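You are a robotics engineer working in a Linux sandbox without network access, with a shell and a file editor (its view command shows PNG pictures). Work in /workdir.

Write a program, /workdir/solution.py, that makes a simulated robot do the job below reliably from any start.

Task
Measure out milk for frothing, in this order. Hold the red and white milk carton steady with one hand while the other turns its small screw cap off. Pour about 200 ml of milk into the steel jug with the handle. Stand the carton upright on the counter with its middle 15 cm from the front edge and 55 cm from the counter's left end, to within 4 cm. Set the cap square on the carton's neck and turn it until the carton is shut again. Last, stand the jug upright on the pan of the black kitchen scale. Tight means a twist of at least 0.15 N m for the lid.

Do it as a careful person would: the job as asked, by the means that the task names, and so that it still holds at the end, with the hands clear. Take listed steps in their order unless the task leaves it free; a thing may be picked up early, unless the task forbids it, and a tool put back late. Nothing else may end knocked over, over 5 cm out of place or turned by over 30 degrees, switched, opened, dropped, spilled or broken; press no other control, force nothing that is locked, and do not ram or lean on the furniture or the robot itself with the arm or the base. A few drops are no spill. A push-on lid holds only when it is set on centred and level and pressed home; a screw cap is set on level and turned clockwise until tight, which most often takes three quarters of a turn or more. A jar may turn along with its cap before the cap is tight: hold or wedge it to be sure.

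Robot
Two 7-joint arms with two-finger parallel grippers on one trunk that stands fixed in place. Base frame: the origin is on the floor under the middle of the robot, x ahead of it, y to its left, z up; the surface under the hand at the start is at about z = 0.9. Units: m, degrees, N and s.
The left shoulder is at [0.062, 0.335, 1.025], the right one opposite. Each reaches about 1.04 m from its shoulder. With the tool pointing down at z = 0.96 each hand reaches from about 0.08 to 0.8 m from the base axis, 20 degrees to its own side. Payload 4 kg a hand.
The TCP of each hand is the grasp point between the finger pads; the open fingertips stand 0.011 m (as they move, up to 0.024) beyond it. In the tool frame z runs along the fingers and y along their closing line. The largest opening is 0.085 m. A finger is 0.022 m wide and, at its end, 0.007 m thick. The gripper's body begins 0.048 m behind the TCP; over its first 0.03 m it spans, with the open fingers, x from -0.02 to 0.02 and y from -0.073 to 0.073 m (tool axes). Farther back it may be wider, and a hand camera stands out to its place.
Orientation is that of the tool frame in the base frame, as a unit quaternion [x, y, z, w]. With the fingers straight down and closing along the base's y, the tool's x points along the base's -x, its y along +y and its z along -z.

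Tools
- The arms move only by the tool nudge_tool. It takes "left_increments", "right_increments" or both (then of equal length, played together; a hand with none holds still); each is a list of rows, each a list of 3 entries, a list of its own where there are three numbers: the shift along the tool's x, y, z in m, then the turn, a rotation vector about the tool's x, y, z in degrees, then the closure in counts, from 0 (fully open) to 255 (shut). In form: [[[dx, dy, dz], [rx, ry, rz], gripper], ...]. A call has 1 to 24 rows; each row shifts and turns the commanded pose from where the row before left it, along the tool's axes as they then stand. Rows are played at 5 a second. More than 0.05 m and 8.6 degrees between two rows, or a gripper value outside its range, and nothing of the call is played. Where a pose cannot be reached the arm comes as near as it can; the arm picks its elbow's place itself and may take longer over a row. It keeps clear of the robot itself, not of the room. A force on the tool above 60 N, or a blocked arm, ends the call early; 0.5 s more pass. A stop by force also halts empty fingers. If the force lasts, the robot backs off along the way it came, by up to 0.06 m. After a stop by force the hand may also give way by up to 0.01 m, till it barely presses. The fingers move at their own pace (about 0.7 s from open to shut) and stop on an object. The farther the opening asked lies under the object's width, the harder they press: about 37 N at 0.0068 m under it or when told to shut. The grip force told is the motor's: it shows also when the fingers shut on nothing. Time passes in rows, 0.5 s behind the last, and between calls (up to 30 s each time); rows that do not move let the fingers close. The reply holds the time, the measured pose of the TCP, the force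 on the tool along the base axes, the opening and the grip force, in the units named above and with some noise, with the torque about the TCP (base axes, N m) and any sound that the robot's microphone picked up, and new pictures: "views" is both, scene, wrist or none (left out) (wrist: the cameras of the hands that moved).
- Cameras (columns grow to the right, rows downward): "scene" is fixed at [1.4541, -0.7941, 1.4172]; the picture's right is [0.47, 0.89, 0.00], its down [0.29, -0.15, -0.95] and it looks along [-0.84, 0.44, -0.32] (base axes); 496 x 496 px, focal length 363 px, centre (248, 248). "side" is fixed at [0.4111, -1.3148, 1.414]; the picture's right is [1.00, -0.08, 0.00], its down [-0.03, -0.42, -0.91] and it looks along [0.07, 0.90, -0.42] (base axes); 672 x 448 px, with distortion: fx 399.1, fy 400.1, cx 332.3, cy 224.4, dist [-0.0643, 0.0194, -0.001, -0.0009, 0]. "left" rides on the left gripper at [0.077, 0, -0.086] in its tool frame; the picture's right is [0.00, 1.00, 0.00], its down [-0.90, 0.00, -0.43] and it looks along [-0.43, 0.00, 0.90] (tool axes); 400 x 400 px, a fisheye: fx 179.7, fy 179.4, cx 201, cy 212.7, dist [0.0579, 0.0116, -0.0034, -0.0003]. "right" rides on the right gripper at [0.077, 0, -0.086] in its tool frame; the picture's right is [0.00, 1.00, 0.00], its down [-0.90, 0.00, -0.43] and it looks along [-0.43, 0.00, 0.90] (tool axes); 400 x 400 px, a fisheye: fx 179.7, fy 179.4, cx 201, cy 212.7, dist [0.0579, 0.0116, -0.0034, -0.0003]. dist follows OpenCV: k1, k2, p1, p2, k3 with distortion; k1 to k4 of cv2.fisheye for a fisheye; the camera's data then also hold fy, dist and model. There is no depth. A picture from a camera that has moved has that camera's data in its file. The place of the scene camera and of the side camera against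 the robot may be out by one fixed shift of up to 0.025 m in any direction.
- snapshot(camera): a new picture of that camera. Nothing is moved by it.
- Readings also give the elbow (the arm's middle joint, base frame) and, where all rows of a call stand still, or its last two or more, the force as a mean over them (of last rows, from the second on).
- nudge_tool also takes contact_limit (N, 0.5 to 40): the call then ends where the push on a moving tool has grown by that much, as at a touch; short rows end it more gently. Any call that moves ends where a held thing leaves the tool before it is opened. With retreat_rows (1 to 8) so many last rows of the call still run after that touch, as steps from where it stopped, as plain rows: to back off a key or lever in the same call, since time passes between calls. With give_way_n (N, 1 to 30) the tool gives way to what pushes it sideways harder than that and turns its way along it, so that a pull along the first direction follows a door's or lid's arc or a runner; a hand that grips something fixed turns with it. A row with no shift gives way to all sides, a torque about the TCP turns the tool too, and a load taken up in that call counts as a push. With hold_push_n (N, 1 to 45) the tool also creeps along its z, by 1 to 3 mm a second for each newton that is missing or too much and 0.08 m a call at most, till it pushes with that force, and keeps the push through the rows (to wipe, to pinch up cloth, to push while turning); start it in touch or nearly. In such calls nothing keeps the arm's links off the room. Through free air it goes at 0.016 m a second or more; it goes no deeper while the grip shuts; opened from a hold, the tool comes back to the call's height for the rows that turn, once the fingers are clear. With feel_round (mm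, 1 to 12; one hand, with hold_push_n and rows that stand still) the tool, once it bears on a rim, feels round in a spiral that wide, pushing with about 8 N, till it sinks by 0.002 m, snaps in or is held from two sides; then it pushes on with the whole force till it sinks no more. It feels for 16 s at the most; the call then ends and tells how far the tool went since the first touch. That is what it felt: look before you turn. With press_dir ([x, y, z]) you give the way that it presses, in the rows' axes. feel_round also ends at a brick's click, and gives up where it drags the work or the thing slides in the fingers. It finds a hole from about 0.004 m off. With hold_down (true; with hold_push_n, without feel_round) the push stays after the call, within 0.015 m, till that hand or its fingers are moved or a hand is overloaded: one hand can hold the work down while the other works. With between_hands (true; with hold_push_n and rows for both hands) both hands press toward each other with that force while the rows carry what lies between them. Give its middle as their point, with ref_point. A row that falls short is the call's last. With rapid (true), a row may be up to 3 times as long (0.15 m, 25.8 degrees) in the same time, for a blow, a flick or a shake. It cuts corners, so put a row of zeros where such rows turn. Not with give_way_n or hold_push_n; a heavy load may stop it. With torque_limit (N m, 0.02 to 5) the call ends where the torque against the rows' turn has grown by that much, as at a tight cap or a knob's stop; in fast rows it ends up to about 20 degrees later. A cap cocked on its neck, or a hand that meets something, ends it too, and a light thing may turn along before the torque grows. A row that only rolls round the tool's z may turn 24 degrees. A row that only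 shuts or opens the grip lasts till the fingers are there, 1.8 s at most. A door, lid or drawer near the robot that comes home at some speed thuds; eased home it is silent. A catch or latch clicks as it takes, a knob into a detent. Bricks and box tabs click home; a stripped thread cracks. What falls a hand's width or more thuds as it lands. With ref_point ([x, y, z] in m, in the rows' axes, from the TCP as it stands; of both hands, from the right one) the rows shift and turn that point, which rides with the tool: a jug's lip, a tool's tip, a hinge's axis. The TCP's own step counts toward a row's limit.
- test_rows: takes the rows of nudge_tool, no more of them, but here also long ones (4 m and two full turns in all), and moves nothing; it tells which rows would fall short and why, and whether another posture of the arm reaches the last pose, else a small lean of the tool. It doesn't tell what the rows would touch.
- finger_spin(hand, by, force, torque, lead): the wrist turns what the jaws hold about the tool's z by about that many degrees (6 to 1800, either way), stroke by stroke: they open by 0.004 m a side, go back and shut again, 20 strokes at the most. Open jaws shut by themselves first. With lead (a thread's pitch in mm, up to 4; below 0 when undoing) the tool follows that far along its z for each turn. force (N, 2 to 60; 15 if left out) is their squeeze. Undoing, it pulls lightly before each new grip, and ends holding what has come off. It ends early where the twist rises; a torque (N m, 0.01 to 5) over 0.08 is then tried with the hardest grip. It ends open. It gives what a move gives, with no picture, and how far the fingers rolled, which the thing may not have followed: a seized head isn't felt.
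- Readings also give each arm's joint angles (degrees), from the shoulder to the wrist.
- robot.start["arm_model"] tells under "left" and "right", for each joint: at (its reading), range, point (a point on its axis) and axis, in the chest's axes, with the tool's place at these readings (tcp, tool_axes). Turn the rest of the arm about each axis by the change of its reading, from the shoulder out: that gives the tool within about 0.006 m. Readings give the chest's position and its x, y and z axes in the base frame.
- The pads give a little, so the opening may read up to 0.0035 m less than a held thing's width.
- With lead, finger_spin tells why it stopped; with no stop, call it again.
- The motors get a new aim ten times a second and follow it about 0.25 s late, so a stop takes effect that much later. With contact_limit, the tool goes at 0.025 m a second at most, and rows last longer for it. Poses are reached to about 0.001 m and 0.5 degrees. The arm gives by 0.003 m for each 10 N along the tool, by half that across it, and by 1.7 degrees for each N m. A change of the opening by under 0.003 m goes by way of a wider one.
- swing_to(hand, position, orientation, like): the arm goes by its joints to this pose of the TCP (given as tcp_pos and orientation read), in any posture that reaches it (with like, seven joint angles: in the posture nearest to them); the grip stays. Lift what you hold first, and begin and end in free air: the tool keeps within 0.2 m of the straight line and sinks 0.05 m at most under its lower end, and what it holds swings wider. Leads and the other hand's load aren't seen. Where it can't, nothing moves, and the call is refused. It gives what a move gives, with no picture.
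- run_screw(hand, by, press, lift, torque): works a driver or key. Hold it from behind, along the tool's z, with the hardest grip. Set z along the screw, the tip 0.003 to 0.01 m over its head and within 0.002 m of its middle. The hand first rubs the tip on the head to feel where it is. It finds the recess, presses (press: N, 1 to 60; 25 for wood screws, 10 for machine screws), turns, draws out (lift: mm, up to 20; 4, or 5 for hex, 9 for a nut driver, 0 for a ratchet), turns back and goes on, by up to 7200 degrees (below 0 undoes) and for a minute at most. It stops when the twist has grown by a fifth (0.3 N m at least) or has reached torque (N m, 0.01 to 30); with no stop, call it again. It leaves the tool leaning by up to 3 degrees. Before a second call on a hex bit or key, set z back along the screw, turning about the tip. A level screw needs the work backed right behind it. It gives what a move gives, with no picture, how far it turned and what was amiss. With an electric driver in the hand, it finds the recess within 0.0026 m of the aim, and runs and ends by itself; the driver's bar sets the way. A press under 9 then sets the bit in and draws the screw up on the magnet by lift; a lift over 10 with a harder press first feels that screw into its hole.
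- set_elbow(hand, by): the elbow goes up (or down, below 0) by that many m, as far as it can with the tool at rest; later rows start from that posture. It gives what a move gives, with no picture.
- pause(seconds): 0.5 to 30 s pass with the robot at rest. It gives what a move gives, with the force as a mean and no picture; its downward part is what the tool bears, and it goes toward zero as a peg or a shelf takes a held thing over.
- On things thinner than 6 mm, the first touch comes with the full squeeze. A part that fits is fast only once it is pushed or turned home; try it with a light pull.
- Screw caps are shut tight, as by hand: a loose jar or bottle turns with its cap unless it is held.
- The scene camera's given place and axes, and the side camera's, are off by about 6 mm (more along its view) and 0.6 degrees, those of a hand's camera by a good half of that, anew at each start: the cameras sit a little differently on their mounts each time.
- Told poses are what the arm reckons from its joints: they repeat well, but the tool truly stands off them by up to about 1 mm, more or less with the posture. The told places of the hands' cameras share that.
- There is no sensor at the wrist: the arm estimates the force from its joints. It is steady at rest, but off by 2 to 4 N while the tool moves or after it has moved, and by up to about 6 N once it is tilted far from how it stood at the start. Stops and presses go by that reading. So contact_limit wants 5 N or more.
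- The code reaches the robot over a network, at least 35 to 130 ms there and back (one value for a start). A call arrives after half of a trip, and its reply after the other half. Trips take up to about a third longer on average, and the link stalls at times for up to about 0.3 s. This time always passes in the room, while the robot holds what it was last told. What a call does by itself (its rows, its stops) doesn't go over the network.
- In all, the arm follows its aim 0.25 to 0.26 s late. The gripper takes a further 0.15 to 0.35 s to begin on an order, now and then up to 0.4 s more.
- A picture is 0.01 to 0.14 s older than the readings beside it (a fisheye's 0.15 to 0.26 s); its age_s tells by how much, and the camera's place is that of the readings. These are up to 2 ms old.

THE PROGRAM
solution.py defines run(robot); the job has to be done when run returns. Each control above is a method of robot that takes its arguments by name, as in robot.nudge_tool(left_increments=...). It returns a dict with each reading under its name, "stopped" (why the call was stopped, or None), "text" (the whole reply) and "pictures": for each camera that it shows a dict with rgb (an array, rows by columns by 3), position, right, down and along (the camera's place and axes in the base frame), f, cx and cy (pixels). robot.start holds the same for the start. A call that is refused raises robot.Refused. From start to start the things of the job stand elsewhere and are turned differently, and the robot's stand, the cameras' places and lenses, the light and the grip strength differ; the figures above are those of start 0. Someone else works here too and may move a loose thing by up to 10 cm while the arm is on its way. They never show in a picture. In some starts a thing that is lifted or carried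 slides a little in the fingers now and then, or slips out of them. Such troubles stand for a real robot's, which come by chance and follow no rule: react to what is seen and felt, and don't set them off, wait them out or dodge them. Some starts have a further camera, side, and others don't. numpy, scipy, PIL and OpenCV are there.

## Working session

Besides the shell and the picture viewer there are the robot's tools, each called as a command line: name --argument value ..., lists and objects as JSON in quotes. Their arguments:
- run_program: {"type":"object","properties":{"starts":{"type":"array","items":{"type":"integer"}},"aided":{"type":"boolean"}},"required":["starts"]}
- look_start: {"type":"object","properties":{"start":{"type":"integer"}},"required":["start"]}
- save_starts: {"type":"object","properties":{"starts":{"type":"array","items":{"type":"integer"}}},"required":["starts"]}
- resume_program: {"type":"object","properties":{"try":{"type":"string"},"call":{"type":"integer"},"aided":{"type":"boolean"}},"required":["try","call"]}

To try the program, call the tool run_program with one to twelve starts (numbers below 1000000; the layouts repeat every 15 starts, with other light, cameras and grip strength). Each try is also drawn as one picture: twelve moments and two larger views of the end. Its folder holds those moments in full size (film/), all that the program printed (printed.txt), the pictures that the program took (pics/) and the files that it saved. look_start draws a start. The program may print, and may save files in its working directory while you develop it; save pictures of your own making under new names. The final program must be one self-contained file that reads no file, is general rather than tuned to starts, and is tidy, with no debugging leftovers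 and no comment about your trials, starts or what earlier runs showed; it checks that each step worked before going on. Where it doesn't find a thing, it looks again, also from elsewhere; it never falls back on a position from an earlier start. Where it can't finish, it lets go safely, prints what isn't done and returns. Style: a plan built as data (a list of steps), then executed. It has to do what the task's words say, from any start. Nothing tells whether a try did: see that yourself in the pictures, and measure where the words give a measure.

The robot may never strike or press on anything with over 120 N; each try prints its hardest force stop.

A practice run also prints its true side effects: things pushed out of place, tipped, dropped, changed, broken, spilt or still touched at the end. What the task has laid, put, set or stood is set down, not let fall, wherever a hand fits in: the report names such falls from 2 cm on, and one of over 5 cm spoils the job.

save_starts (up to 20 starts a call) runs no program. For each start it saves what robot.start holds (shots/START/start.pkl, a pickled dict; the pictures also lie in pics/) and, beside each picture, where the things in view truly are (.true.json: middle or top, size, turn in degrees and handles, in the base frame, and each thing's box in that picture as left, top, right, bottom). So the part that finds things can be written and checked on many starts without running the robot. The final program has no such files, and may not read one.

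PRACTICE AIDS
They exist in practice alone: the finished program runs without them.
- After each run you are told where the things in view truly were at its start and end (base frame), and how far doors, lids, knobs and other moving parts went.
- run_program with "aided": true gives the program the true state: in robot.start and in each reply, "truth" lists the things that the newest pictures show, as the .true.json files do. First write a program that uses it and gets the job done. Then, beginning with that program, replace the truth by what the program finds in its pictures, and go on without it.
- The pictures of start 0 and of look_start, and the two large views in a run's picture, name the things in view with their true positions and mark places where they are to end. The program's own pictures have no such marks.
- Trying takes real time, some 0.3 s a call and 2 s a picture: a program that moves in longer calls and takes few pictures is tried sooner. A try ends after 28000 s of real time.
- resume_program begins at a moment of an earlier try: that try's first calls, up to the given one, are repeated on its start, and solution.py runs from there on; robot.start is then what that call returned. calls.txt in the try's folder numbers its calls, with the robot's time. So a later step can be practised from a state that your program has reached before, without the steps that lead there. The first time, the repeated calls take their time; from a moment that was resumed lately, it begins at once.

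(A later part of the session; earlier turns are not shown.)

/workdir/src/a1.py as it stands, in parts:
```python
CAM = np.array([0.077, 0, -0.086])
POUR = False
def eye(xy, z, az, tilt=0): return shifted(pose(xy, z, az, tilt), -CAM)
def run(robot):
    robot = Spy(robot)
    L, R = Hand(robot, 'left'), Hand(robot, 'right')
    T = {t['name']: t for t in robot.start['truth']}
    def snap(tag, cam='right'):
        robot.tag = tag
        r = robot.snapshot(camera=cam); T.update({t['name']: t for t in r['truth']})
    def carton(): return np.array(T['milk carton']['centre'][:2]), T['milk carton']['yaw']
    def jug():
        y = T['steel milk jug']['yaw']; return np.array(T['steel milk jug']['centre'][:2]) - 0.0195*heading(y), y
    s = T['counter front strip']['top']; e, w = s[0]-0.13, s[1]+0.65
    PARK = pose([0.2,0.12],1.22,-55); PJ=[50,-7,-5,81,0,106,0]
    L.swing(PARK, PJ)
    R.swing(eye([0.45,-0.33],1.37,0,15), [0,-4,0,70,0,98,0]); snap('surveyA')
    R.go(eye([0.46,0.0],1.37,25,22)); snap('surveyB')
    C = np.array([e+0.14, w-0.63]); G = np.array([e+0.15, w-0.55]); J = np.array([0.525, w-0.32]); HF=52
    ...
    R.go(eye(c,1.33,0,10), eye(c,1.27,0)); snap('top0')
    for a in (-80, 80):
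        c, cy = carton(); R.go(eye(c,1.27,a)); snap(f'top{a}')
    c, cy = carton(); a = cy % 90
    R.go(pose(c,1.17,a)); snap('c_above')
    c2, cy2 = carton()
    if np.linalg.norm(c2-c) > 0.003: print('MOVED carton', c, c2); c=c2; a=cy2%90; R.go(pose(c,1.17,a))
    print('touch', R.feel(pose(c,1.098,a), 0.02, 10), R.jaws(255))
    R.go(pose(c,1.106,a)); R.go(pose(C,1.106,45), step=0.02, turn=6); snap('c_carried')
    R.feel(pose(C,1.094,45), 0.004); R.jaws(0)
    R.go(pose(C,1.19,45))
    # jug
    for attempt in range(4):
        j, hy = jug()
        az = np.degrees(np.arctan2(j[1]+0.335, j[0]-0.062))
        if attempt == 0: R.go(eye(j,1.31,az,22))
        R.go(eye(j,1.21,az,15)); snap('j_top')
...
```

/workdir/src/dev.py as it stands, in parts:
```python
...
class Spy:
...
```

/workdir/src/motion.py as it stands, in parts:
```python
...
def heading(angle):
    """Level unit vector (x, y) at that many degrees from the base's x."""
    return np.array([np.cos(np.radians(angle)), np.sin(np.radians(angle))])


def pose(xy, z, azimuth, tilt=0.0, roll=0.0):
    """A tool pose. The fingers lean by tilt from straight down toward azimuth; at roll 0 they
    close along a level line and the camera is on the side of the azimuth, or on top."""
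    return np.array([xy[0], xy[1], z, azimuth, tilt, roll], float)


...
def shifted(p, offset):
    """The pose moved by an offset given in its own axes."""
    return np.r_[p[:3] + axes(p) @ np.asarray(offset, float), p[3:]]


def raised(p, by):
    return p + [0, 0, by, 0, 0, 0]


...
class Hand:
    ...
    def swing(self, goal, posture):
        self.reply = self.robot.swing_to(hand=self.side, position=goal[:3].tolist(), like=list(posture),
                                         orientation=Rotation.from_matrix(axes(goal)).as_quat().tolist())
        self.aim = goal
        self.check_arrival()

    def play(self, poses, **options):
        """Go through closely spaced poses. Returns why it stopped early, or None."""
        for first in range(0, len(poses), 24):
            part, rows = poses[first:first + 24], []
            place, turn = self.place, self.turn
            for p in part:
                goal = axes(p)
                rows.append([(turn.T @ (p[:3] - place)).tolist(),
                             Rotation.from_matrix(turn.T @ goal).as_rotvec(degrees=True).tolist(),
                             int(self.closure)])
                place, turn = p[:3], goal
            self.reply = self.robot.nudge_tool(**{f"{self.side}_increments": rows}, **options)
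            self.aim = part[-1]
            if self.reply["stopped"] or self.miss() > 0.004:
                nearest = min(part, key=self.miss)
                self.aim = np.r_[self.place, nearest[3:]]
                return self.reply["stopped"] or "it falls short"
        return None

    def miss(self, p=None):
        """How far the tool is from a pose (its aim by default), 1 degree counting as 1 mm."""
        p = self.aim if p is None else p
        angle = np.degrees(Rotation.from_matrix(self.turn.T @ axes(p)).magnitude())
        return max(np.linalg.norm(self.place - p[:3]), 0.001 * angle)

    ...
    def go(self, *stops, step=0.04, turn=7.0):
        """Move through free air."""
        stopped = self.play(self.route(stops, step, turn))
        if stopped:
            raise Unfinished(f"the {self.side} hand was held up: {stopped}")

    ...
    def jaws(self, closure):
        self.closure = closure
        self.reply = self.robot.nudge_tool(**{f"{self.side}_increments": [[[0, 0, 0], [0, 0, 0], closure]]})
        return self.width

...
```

```bash
cd /workdir && cat runs/010_start0/printed.txt | cut -c1-260; cat showsnaps.py crop.py mont.py
```

```text
  . 8.0 swing l (9s) P[0.2, 0.1199, 1.2201] J[47, -7, -7, 80, -1, 106, 0] F[-0.7, -0.8, -0.3] w0.0851 g0.0 
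  . 16.1 swing r (10s) P[0.3974, -0.3297, 1.2668] J[1, -4, 1, 72, 0, 98, 0] F[-1.2, 2.5, 0.7] w0.0851 g0.1 
  . snap 1 surveyA (2s) {'milk carton': ([0.505, -0.229, 1.016], 162.0, 0), 'steel milk jug': ([0.495, 0.219, 0.955], -141.0, 0), 'lid': ([0.505, -0.229, 1.131], 162.0, 0)}
  . 18.5 nudge r (3s) P[0.4259, -0.0165, 1.2617] J[29, 12, -23, 58, 14, 91, -23] F[-0.8, 2.6, 0.3] w0.0851 g0.1 
  . snap 2 surveyB (1s) {'milk carton': ([0.505, -0.229, 1.016], 162.0, 0), 'steel milk jug': ([0.495, 0.219, 0.955], -141.0, 0), 'lid': ([0.505, -0.229, 1.131], 162.0, 0)}
  . 20.8 nudge r (3s) P[0.4279, -0.2297, 1.1849] J[7, 10, -10, 70, 2, 100, -17] F[-0.6, 0.7, 0.6] w0.0851 g0.0 
  . snap 3 top0 (1s) {'milk carton': ([0.505, -0.229, 1.016], 162.0, 0), 'steel milk jug': ([0.495, 0.219, 0.955], -141.0, 0), 'lid': ([0.505, -0.229, 1.131], 162.0, 0)}
  . 23.9 nudge r (3s) P[0.492, -0.1534, 1.1832] J[23, 23, 2, 52, 0, 106, -102] F[-0.7, 1.5, -0.3] w0.0851 g0.0 
  . snap 4 top-80 (2s) {'milk carton': ([0.505, -0.229, 1.016], 162.0, 0), 'steel milk jug': ([0.495, 0.219, 0.955], -141.0, 0), 'lid': ([0.505, -0.229, 1.131], 162.0, 0)}
  . 29.2 nudge r (6s) P[0.4922, -0.305, 1.1841] J[-12, 19, -26, 60, 8, 102, 70] F[-0.9, 0.7, 0.2] w0.0851 g0.1 
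  . snap 5 top80 (2s) {'milk carton': ([0.505, -0.229, 1.016], 162.0, 0), 'steel milk jug': ([0.495, 0.219, 0.955], -141.0, 0), 'lid': ([0.505, -0.229, 1.131], 162.0, 0)}
  . 30.3 nudge r (1s) P[0.5046, -0.2283, 1.1688] J[-1, 23, -25, 58, 10, 102, 52] F[-0.8, -0.3, 0.8] w0.0851 g0.0 
  . snap 6 c_above (1s) {'milk carton': ([0.505, -0.229, 1.016], 162.0, 0), 'steel milk jug': ([0.495, 0.219, 0.955], -141.0, 0), 'lid': ([0.505, -0.229, 1.131], 162.0, 0)}
  . 33.8 nudge r (5s) P[0.5055, -0.2291, 1.0989] J[-3, 22, -25, 72, 9, 88, 52] F[-0.9, 1.0, 0.9] w0.0851 g0.1 
  . 35.7 nudge r (3s) P[0.505, -0.2294, 1.0991] J[-3, 21, -25, 72, 9, 88, 52] F[-1.2, 1.3, 0.9] w0.0665 g36.1 
touch False 0.0665
  . 36.5 nudge r (2s) P[0.5054, -0.2286, 1.1028] J[-3, 22, -25, 71, 9, 89, 52] F[-0.7, 2.0, -7.7] w0.0665 g36.4 
  . 38.1 nudge r (4s) P[0.4899, -0.2803, 1.1098] J[-6, 18, -18, 74, 6, 89, 33] F[-1.0, 2.0, -10.1] w0.0665 g36.2 
  . snap 7 c_carried (1s) {'milk carton': ([0.489, -0.281, 1.027], 135.0, 1), 'steel milk jug': ([0.495, 0.219, 0.955], -141.0, 0), 'lid': ([0.491, -0.28, 1.141], 135.0, 1)}
  . 39.7 nudge r (4s) P[0.4899, -0.2801, 1.0993] J[-6, 18, -18, 77, 5, 87, 33] F[-0.8, 0.4, -8.3] w0.0665 g36.4 stopped in row 3 (right hand): the force on the tool changed by as much as was asked; the commanded pose now lies on the row's line, as far along as
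  . 40.9 nudge r (2s) P[0.4899, -0.28, 1.0995] J[-6, 18, -18, 77, 5, 87, 33] F[-1.1, 0.2, -0.4] w0.0851 g0.1 
  . 42.1 nudge r (3s) P[0.4897, -0.28, 1.1892] J[-5, 18, -18, 59, 6, 103, 34] F[0.5, 1.7, -1.0] w0.0851 g0.1 
  . 45.3 nudge r (5s) P[0.4848, 0.2002, 1.1998] J[49, 46, -19, 12, 17, 101, -2] F[-0.8, 1.1, 0.3] w0.0851 g0.0 
  . 46.5 nudge r (2s) P[0.4772, 0.1906, 1.1078] J[45, 43, -20, 36, 15, 88, -5] F[-0.3, 1.7, -1.1] w0.0851 g0.1 
  . snap 8 j_top (2s) {'milk carton': ([0.489, -0.279, 1.016], 135.0, 0), 'steel milk jug': ([0.495, 0.219, 0.955], -141.0, 0)}
plan (array([ 0.51015435,  0.23127175,  0.992     , 39.        , 20.        ,
        0.        ]), array([ 5.25e-01,  3.00e-02,  9.92e-01, -4.45e+01,  2.00e+01,  0.00e+00])) 0.15347254200000005
  . 48.3 nudge r (3s) P[0.4947, 0.219, 1.0472] J[47, 44, -18, 47, 19, 72, -22] F[-2.2, 2.5, 0.3] w0.0851 g0.0 
  . snap 9 j_above (2s) {'milk carton': ([0.489, -0.279, 1.016], 135.0, 0), 'steel milk jug': ([0.495, 0.219, 0.955], -141.0, 0)}
  . 51.3 nudge r (4s) P[0.5094, 0.2307, 0.9922] J[47, 47, -17, 50, 20, 66, -22] F[-1.8, 2.8, 1.0] w0.0851 g0.1 
  . 53.3 nudge r (4s) P[0.5102, 0.2312, 0.9927] J[47, 47, -17, 49, 20, 66, -22] F[-1.1, 3.1, 1.0] w0.0749 g37.0 
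touch False 0.0749
  . 54.1 nudge r (2s) P[0.5097, 0.2309, 0.9993] J[47, 47, -17, 48, 20, 67, -22] F[-1.1, 2.1, -1.2] w0.0749 g36.6 
  . 57.1 nudge r (6s) P[0.5256, 0.03, 1.0008] J[52, 41, 8, 59, 15, 81, -92] F[-0.3, 2.5, -1.9] w0.0749 g36.4 
  . snap 10 j_carried (1s) {'milk carton': ([0.489, -0.279, 1.016], 135.0, 0), 'steel milk jug': ([0.512, 0.043, 0.963], 136.0, 0), 'lid': ([0.489, -0.279, 1.131], 135.0, 0)}
  . 58.7 nudge r (3s) P[0.5249, 0.0305, 0.993] J[52, 41, 8, 61, 15, 79, -93] F[-0.2, 0.6, -1.4] w0.0749 g36.3 stopped in row 3 (right hand): the force on the tool changed by as much as was asked; the commanded pose now lies on the row's line, as far along as t
  . 59.9 nudge r (3s) P[0.5251, 0.0305, 0.9932] J[52, 41, 8, 61, 15, 79, -93] F[-0.1, 0.7, 0.4] w0.0851 g0.0 
  . 60.9 nudge r (1s) P[0.5097, 0.0443, 1.0481] J[54, 40, 8, 52, 14, 89, -92] F[-1.4, 1.3, -1.4] w0.0851 g0.1 
  . 64.0 nudge r (5s) P[0.4852, -0.0026, 1.1081] J[28, 21, -14, 72, 6, 73, -3] F[-1.4, 1.0, 0.2] w0.0851 g0.1 
  . snap 11 j_top (2s) {'milk carton': ([0.489, -0.279, 1.016], 135.0, 0), 'steel milk jug': ([0.512, 0.044, 0.955], 135.0, 0), 'lid': ([0.489, -0.279, 1.131], 135.0, 0)}
plan (array([5.25788582e-01, 3.02114178e-02, 9.92000000e-01, 1.35000000e+02,
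       0.00000000e+00, 0.00000000e+00]), array([5.25e-01, 3.00e-02, 9.92e-01, 5.20e+01, 0.00e+00, 0.00e+00])) 0.0066408569999999445
  . 68.1 nudge r (5s) P[0.5265, 0.0299, 1.0514] J[27, 44, -29, 45, 20, 95, 87] F[0.1, 1.9, 0.6] w0.0851 g0.0 
  . snap 12 j_above (1s) {'milk carton': ([0.489, -0.279, 1.016], 135.0, 0), 'steel milk jug': ([0.512, 0.044, 0.955], 135.0, 0), 'lid': ([0.489, -0.279, 1.131], 135.0, 0)}
  . 71.2 nudge r (4s) P[0.5259, 0.0298, 0.9908] J[25, 44, -29, 55, 20, 85, 86] F[-0.2, 1.9, 1.5] w0.0851 g0.1 
  . 72.9 nudge r (3s) P[0.5254, 0.03, 0.992] J[25, 44, -29, 55, 20, 85, 86] F[0.4, 1.8, 1.0] w0.0749 g36.3 
touch False 0.0749
  . 73.7 nudge r (2s) P[0.5257, 0.0306, 0.9994] J[26, 44, -29, 54, 20, 86, 86] F[-0.7, 0.8, -2.3] w0.0749 g36.2 
  . 76.7 nudge r (6s) P[0.5252, 0.0303, 1.0001] J[33, 42, -11, 54, 8, 85, 10] F[-0.7, 0.3, -2.0] w0.0749 g36.4 
  . snap 13 j_carried (2s) {'milk carton': ([0.489, -0.279, 1.016], 135.0, 0), 'steel milk jug': ([0.537, 0.046, 0.963], 52.0, 0), 'lid': ([0.489, -0.279, 1.131], 135.0, 0)}
  . 78.3 nudge r (3s) P[0.5248, 0.0303, 0.9922] J[33, 42, -11, 56, 8, 83, 10] F[-0.4, 0.8, -1.6] w0.0749 g37.0 stopped in row 3 (right hand): the force on the tool changed by as much as was asked; the commanded pose now lies on the row's line, as far along as 
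  . 79.5 nudge r (2s) P[0.5243, 0.0296, 0.9921] J[32, 42, -11, 56, 7, 83, 10] F[-0.3, 0.9, -0.1] w0.0851 g0.0 
  . 80.5 nudge r (2s) P[0.5246, 0.0297, 1.0517] J[33, 41, -11, 47, 7, 93, 10] F[-0.7, 1.2, -0.1] w0.0851 g0.0 
  . 82.1 nudge r (2s) P[0.4846, -0.0014, 1.1071] J[31, 20, -10, 72, 4, 73, -2] F[-0.8, 2.0, -0.6] w0.0851 g0.1 
  . snap 14 j_top (1s) {'milk carton': ([0.489, -0.279, 1.016], 135.0, 0), 'steel milk jug': ([0.536, 0.045, 0.955], 52.0, 0), 'lid': ([0.489, -0.279, 1.131], 135.0, 0)}
  . 86.6 nudge r (6s) P[0.4127, -0.2792, 1.1842] J[7, 6, -1, 74, 0, 100, -8] F[0.1, 0.4, 0.0] w0.0851 g0.1 
  . snap 15 top_staged (1s) {'milk carton': ([0.489, -0.279, 1.016], 135.0, 0), 'steel milk jug': ([0.536, 0.045, 0.955], 52.0, 0), 'lid': ([0.489, -0.279, 1.131], 135.0, 0)}
  . 96.1 swing l (13s) P[0.383, -0.1732, 1.1395] J[64, 22, -6, 130, -28, -66, 15] F[-2.4, -1.4, -1.4] w0.0851 g0.1 
  . 97.5 nudge l (3s) P[0.4253, -0.2151, 1.0205] J[62, 44, -4, 124, -20, -80, 7] F[-1.4, -1.9, -1.0] w0.0851 g0.1 
  . 101.7 nudge l (5s) P[0.4896, -0.2782, 1.0193] J[60, 48, -3, 107, -18, -67, 10] F[-3.8, -2.5, -1.8] w0.0851 g0.1 
  . 103.4 nudge l (4s) P[0.488, -0.2791, 1.0211] J[60, 48, -3, 107, -18, -67, 10] F[-4.2, -2.5, 2.4] w0.0668 g36.8 
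touch False 0.0668
  . snap 16 top_held (1s) {'milk carton': ([0.49, -0.279, 1.017], 136.0, 0), 'steel milk jug': ([0.536, 0.045, 0.955], 52.0, 0), 'lid': ([0.49, -0.279, 1.131], 136.0, 0)}
  . 105.3 nudge r (5s) P[0.4907, -0.2794, 1.1468] J[6, 17, 0, 68, 0, 95, -7] F[-1.5, 1.0, 1.6] w0.043 g0.1 
  . 107.2 nudge r (5s) P[0.4904, -0.2791, 1.147] J[6, 16, 0, 68, 0, 95, -7] F[-1.0, 2.0, 0.5] w0.0269 g37.4 
cap 0.0269
  . snap 17 capgrip (2s) {'milk carton': ([0.49, -0.279, 1.017], 136.0, 0), 'steel milk jug': ([0.536, 0.045, 0.955], 52.0, 0), 'lid': ([0.49, -0.279, 1.131], 136.0, 0)}
  . 141.2 finge r (84s) P[0.4901, -0.2789, 1.1554] J[-12, 19, -30, 66, 10, 98, 155] F[-0.1, 1.6, 0.5] w0.0273 g37.0 fingers rolled: -351.0 | strokes: 4 | stopped: it has come off its thread and is still held
  . 142.6 nudge r (4s) P[0.4901, -0.278, 1.1953] J[-10, 20, -30, 56, 11, 106, 155] F[-1.3, 1.8, 0.1] w0.0273 g36.9 
  . snap 18 capoff (1s) {'milk carton': ([0.49, -0.279, 1.016], 136.0, 0), 'steel milk jug': ([0.536, 0.045, 0.955], 52.0, 0), 'lid': ([0.49, -0.278, 1.179], 127.0, 0)}
  . 148.1 nudge r (12s) P[0.4158, -0.2788, 1.1935] J[2, 7, -7, 72, 1, 101, -2] F[-0.3, 1.0, -0.6] w0.0273 g36.9 
  . 148.9 nudge r (2s) P[0.4134, -0.2798, 1.1941] J[2, 7, -7, 72, 1, 102, -9] F[-1.1, 1.4, -0.7] w0.0273 g36.9 
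  . snap 19 top_open (2s) {'milk carton': ([0.49, -0.279, 1.016], 136.0, 0), 'steel milk jug': ([0.536, 0.045, 0.955], 52.0, 0), 'lid': ([0.413, -0.279, 1.178], -44.0, 1)}
  . 153.4 nudge r (12s) P[0.6203, -0.037, 1.2217] J[15, 37, -16, 27, -6, 97, 37] F[-2.5, 1.8, -0.7] w0.0273 g36.1 
  . 154.3 nudge l (2s) P[0.4895, -0.2789, 1.0285] J[60, 47, -3, 107, -18, -66, 10] F[-3.2, -0.9, -12.0] w0.0668 g36.5 
  . 156.6 nudge l (5s) P[0.4659, -0.0974, 1.0341] J[64, 41, -3, 131, -42, -86, 7] F[-3.4, -3.6, -10.3] w0.0668 g36.0 
  . snap 20 carried (1s) {'milk carton': ([0.467, -0.097, 1.029], 155.0, 0), 'steel milk jug': ([0.536, 0.045, 0.955], 52.0, 0), 'lid': ([0.624, -0.031, 1.206], 18.0, 25)}
  . 160.7 nudge l (14s) P[0.474, -0.0771, 1.0171] J[52, 45, -17, 133, -38, -95, -47] F[-1.7, -2.1, -10.2] w0.0668 g36.8 
  . 162.7 nudge r (20s) P[0.6215, -0.0354, 1.0978] J[11, 33, -17, 58, -7, 71, 43] F[-1.4, 1.8, 0.0] w0.0273 g36.8 
  . snap 21 watch58 (3s) {'milk carton': ([0.474, -0.08, 1.015], 155.0, 58), 'steel milk jug': ([0.536, 0.045, 0.955], 52.0, 0), 'lid': ([0.624, -0.029, 1.083], 19.0, 24)}
  . 164.2 nudge r (14s) P[0.6196, -0.0353, 1.2201] J[15, 38, -16, 26, -6, 97, 37] F[-1.7, 3.1, -0.8] w0.0273 g36.9 
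  . 167.2 nudge l (16s) P[0.4649, -0.0967, 1.0322] J[65, 41, -3, 131, -42, -85, 6] F[-2.9, -3.1, -10.8] w0.0668 g36.6 
  . 169.5 nudge l (7s) P[0.4992, -0.2009, 1.0323] J[55, 43, 0, 119, -10, -73, 3] F[-2.5, -0.4, -11.9] w0.0668 g36.3 
  . 170.9 nudge l (4s) P[0.5001, -0.1998, 1.021] J[54, 45, 0, 120, -10, -75, 3] F[-3.6, -1.9, -3.2] w0.0668 g36.2 
  . 173.2 nudge l (5s) P[0.5006, -0.1989, 1.0198] J[54, 45, 0, 120, -10, -75, 3] F[-2.5, -1.5, 0.7] w0.0851 g0.1 
  . 174.0 nudge l (1s) P[0.5, -0.2006, 1.017] J[54, 46, 0, 119, -9, -75, 2] F[-4.5, -1.0, -0.2] w0.0851 g0.0 
  . 175.9 nudge l (4s) P[0.4998, -0.2006, 1.0169] J[54, 46, 0, 120, -9, -75, 2] F[-2.7, -3.2, -0.6] w0.0668 g36.1 
  . 179.3 nudge r (10s) P[0.4223, -0.1994, 1.192] J[14, 11, -8, 68, 2, 102, -21] F[-1.5, 1.4, 1.1] w0.0273 g36.8 
  . snap 22 top_goal (2s) {'milk carton': ([0.501, -0.2, 1.016], 135.0, 0), 'steel milk jug': ([0.536, 0.045, 0.955], 52.0, 0), 'lid': ([0.422, -0.199, 1.176], -44.0, 1)}
  . 182.0 nudge r (7s) P[0.5012, -0.2002, 1.1613] J[7, 22, -16, 59, 6, 100, 39] F[-1.6, -0.5, 0.5] w0.0273 g36.6 
  . snap 23 cap_over (2s) {'milk carton': ([0.501, -0.2, 1.016], 135.0, 0), 'steel milk jug': ([0.536, 0.045, 0.955], 52.0, 0), 'lid': ([0.501, -0.2, 1.145], 16.0, 0)}
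  . 184.3 nudge r (6s) P[0.5012, -0.2001, 1.1504] J[7, 22, -16, 61, 6, 98, 39] F[-0.3, 1.5, 0.9] w0.0269 g36.8 stopped in row 7 (right hand): the force on the tool changed by as much as was asked; the commanded pose now lies on the row's line, as far along as 
touch True
  . snap 24 cap_on (2s) {'milk carton': ([0.501, -0.2, 1.017], 135.0, 0), 'steel milk jug': ([0.536, 0.045, 0.955], 52.0, 0), 'lid': ([0.501, -0.2, 1.134], 16.0, 0)}
  . 214.2 finge r (61s) P[0.5017, -0.2001, 1.1482] J[10, 21, -9, 62, 3, 97, 10] F[-0.4, 0.6, 0.1] w0.0409 g0.1 fingers rolled: 249.0 | strokes: 4 | stopped: the twist at the wrist rose to the torque asked for
  . 215.7 nudge r (3s) P[0.5014, -0.2004, 1.1879] J[11, 22, -9, 53, 3, 105, 10] F[-0.4, 1.7, -0.3] w0.0441 g0.1 
  . 217.3 nudge r (3s) P[0.4246, -0.2001, 1.184] J[16, 11, -6, 69, 1, 100, -21] F[-0.7, 0.6, -0.8] w0.0851 g0.1 
  . snap 25 top_shut (1s) {'milk carton': ([0.501, -0.2, 1.017], 135.0, 0), 'steel milk jug': ([0.536, 0.045, 0.955], 52.0, 0), 'lid': ([0.501, -0.2, 1.131], 106.0, 0)}
  . 218.5 nudge l (2s) P[0.4998, -0.2005, 1.0168] J[54, 46, 0, 120, -9, -75, 2] F[-3.3, -1.9, -1.9] w0.0851 g0.0 
  . 219.7 nudge l (1s) P[0.4293, -0.1294, 1.0206] J[57, 43, -2, 138, -13, -90, 1] F[-2.2, -3.4, -2.2] w0.0851 g0.0 
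  . 221.1 nudge l (1s) P[0.4001, -0.1007, 1.1391] J[57, 17, -4, 140, -16, -69, 7] F[-2.3, -2.3, -1.6] w0.0851 g0.1 
Traceback (most recent call last):
  File "solution.py", line 308, in run
    L.jaws(0); L.go(shifted(L.aim,[0,0,-0.1])); L.go(raised(shifted(L.aim,[0,0,-0.04]),0.12)); L.swing(PARK, PJ)
                                                                                               ~~~~~~~^^^^^^^^^^
  File "solution.py", line 114, in swing
    self.reply = self.robot.swing_to(hand=self.side, position=goal[:3].tolist(), like=list(posture),
                 ~~~~~~~~~~~~~~~~~~~^^^^^^^^^^^^^^^^^^^^^^^^^^^^^^^^^^^^^^^^^^^^^^^^^^^^^^^^^^^^^^^^
  File "solution.py", line 186, in call
    t0 = time.time(); r = f(**k); dt = time.time() - t0
                          ~^^^^^
Refused: it found no way there; nothing moved
import sys,glob,pickle,numpy as np
from mont import mont
d=sys.argv[1]; pat=sys.argv[2] if len(sys.argv)>2 else ''
cols=int(sys.argv[3]) if len(sys.argv)>3 else 4; sc=float(sys.argv[4]) if len(sys.argv)>4 else 1
import re
F=[f for f in sorted(glob.glob(d+'/snap*.pkl')) if re.search(pat,f.split('/')[-1])]
mont([np.ascontiguousarray(pickle.load(open(f,'rb'))['pic']['rgb'][...,::-1]) for f in F],'v/a.png',cols,sc,[f.split('/')[-1][5:-4] for f in F])
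import sys,glob,pickle,numpy as np,re
sys.path.insert(0,'src')
from cam import *
from mont import mont
d=sys.argv[1]; pat=sys.argv[2]; P=np.array(eval(sys.argv[3]),float); half=float(sys.argv[4]); cols=int(sys.argv[5])
F=[f for f in sorted(glob.glob(d+'/snap*.pkl')) if re.search(pat,f.split('/')[-1])]
ims=[]
for f in F:
    p=pickle.load(open(f,'rb'))['pic']; a=P-p['position']; a/=np.linalg.norm(a)
    u=np.cross(a,[0,0,1]); u/=np.linalg.norm(u); v=np.cross(a,u)
    ims.append(plane(p,P,u,v,half,half/170))
mont(ims,'v/a.png',cols,1,[f.split('/')[-1][5:-4] for f in F])
import sys,cv2,numpy as np
def mont(files,out,cols,scale=1,labels=None):
    ims=[cv2.imread(f) if isinstance(f,str) else f for f in files]
    h=max(i.shape[0] for i in ims);w=max(i.shape[1] for i in ims)
    rows=(len(ims)+cols-1)//cols
    M=np.zeros((rows*h,cols*w,3),np.uint8)
    for k,i in enumerate(ims):
        i=i.copy()
        lab=labels[k] if labels else (files[k][-28:] if isinstance(files[k],str) else str(k))
        cv2.putText(i,str(lab),(3,14),0,0.45,(0,255,255),1)
        M[k//cols*h:k//cols*h+i.shape[0],k%cols*w:k%cols*w+i.shape[1]]=i
    if scale!=1: M=cv2.resize(M,None,fx=scale,fy=scale,interpolation=cv2.INTER_CUBIC if scale>1 else cv2.INTER_AREA)
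    cv2.imwrite(out,M)
if __name__=='__main__':
    mont(sys.argv[4:],sys.argv[1],int(sys.argv[2]),float(sys.argv[3]))
```

View /workdir/runs/010_start0/film.png

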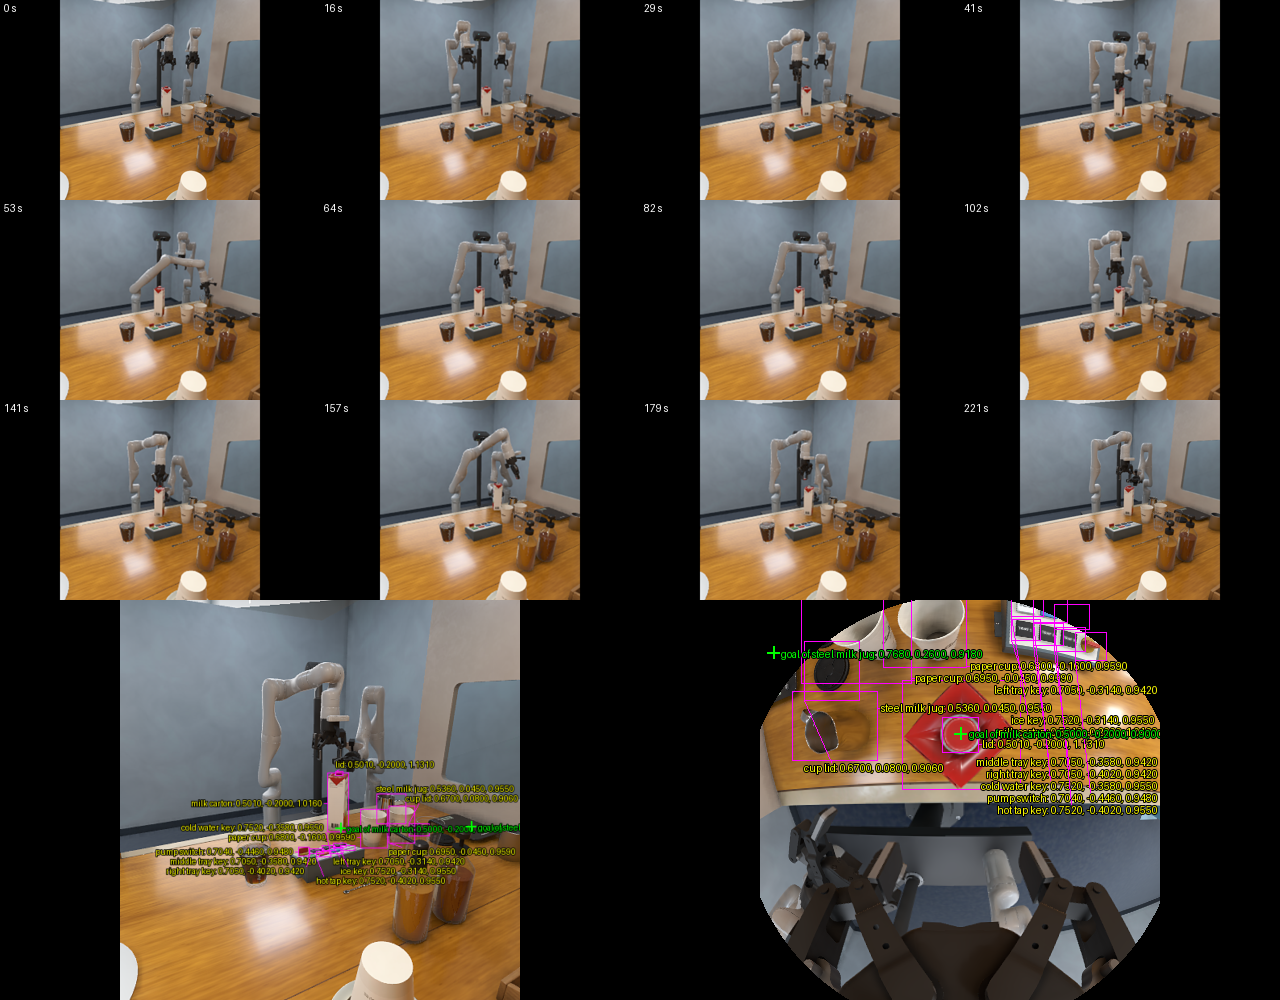

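```bash
cd /workdir && python3 - <<'E'
import re
s=open('src/motion.py').read()
s=s.replace("self.miss() > 0.004","self.miss() > 0.009")
open('src/motion.py','w').write(s)
s=open('src/a1.py').read()
s=s.replace("POUR = False","POUR = True")
s=s.replace("""    L.jaws(0); L.go(shifted(L.aim,[0,0,-0.1])); L.go(raised(shifted(L.aim,[0,0,-0.04]),0.12)); L.swing(PARK, PJ)
    az=40
    R.go(eye(G+[0,0.08],1.33,az,20), eye(j,1.30,az,25), eye(j,1.21,az,15)); snap('j_top2')
    j, hy = jug(); S=np.array(T['kitchen scale pan']['top'][:2])
""","""    R.go(eye(g+[0.02,-0.14],1.31,0,10))
    L.jaws(0); L.go(shifted(L.aim,[0,0,-0.1])); L.go(raised(shifted(L.aim,[0,0,-0.04]),0.12))
    try: L.swing(PARK, PJ)
    except robot.Refused as ex:
        print('REFUSED', ex); L.go(pose([0.383,-0.1],1.2,-55,80)); L.swing(PARK, PJ)
    az=40
    S=np.array(T['kitchen scale pan']['top'][:2])
    R.go(eye(G+[0,0.08],1.33,az,20), eye(S-0.17*heading(az),1.27,az,35)); snap('scaleA')
    R.go(eye(j,1.27,az,25), eye(j,1.21,az,15)); snap('j_top2')
    j, hy = jug(); S=np.array(T['kitchen scale pan']['top'][:2])
""")
s=s.replace("R.go(pose(c,1.106,a)); R.go(pose(C,1.106,45), step=0.02, turn=6)","R.go(pose(c,1.108,a)); R.go(pose(C,1.106,45), step=0.02, turn=6)")
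s=s.replace("def run(robot):\n    robot = Spy(robot)","def run(robot):\n    try: job(robot)\n    except Exception as ex:\n        import traceback; print(traceback.format_exc()[-600:])\n    print('\\n'*60+'end')\ndef job(robot):\n    robot = Spy(robot)")
open('src/a1.py','w').write(s)
E
cat src/motion.py src/dev.py src/a1.py > solution.py && python3 -c "import ast;ast.parse(open('solution.py').read())"
```

```text
(no output)
```

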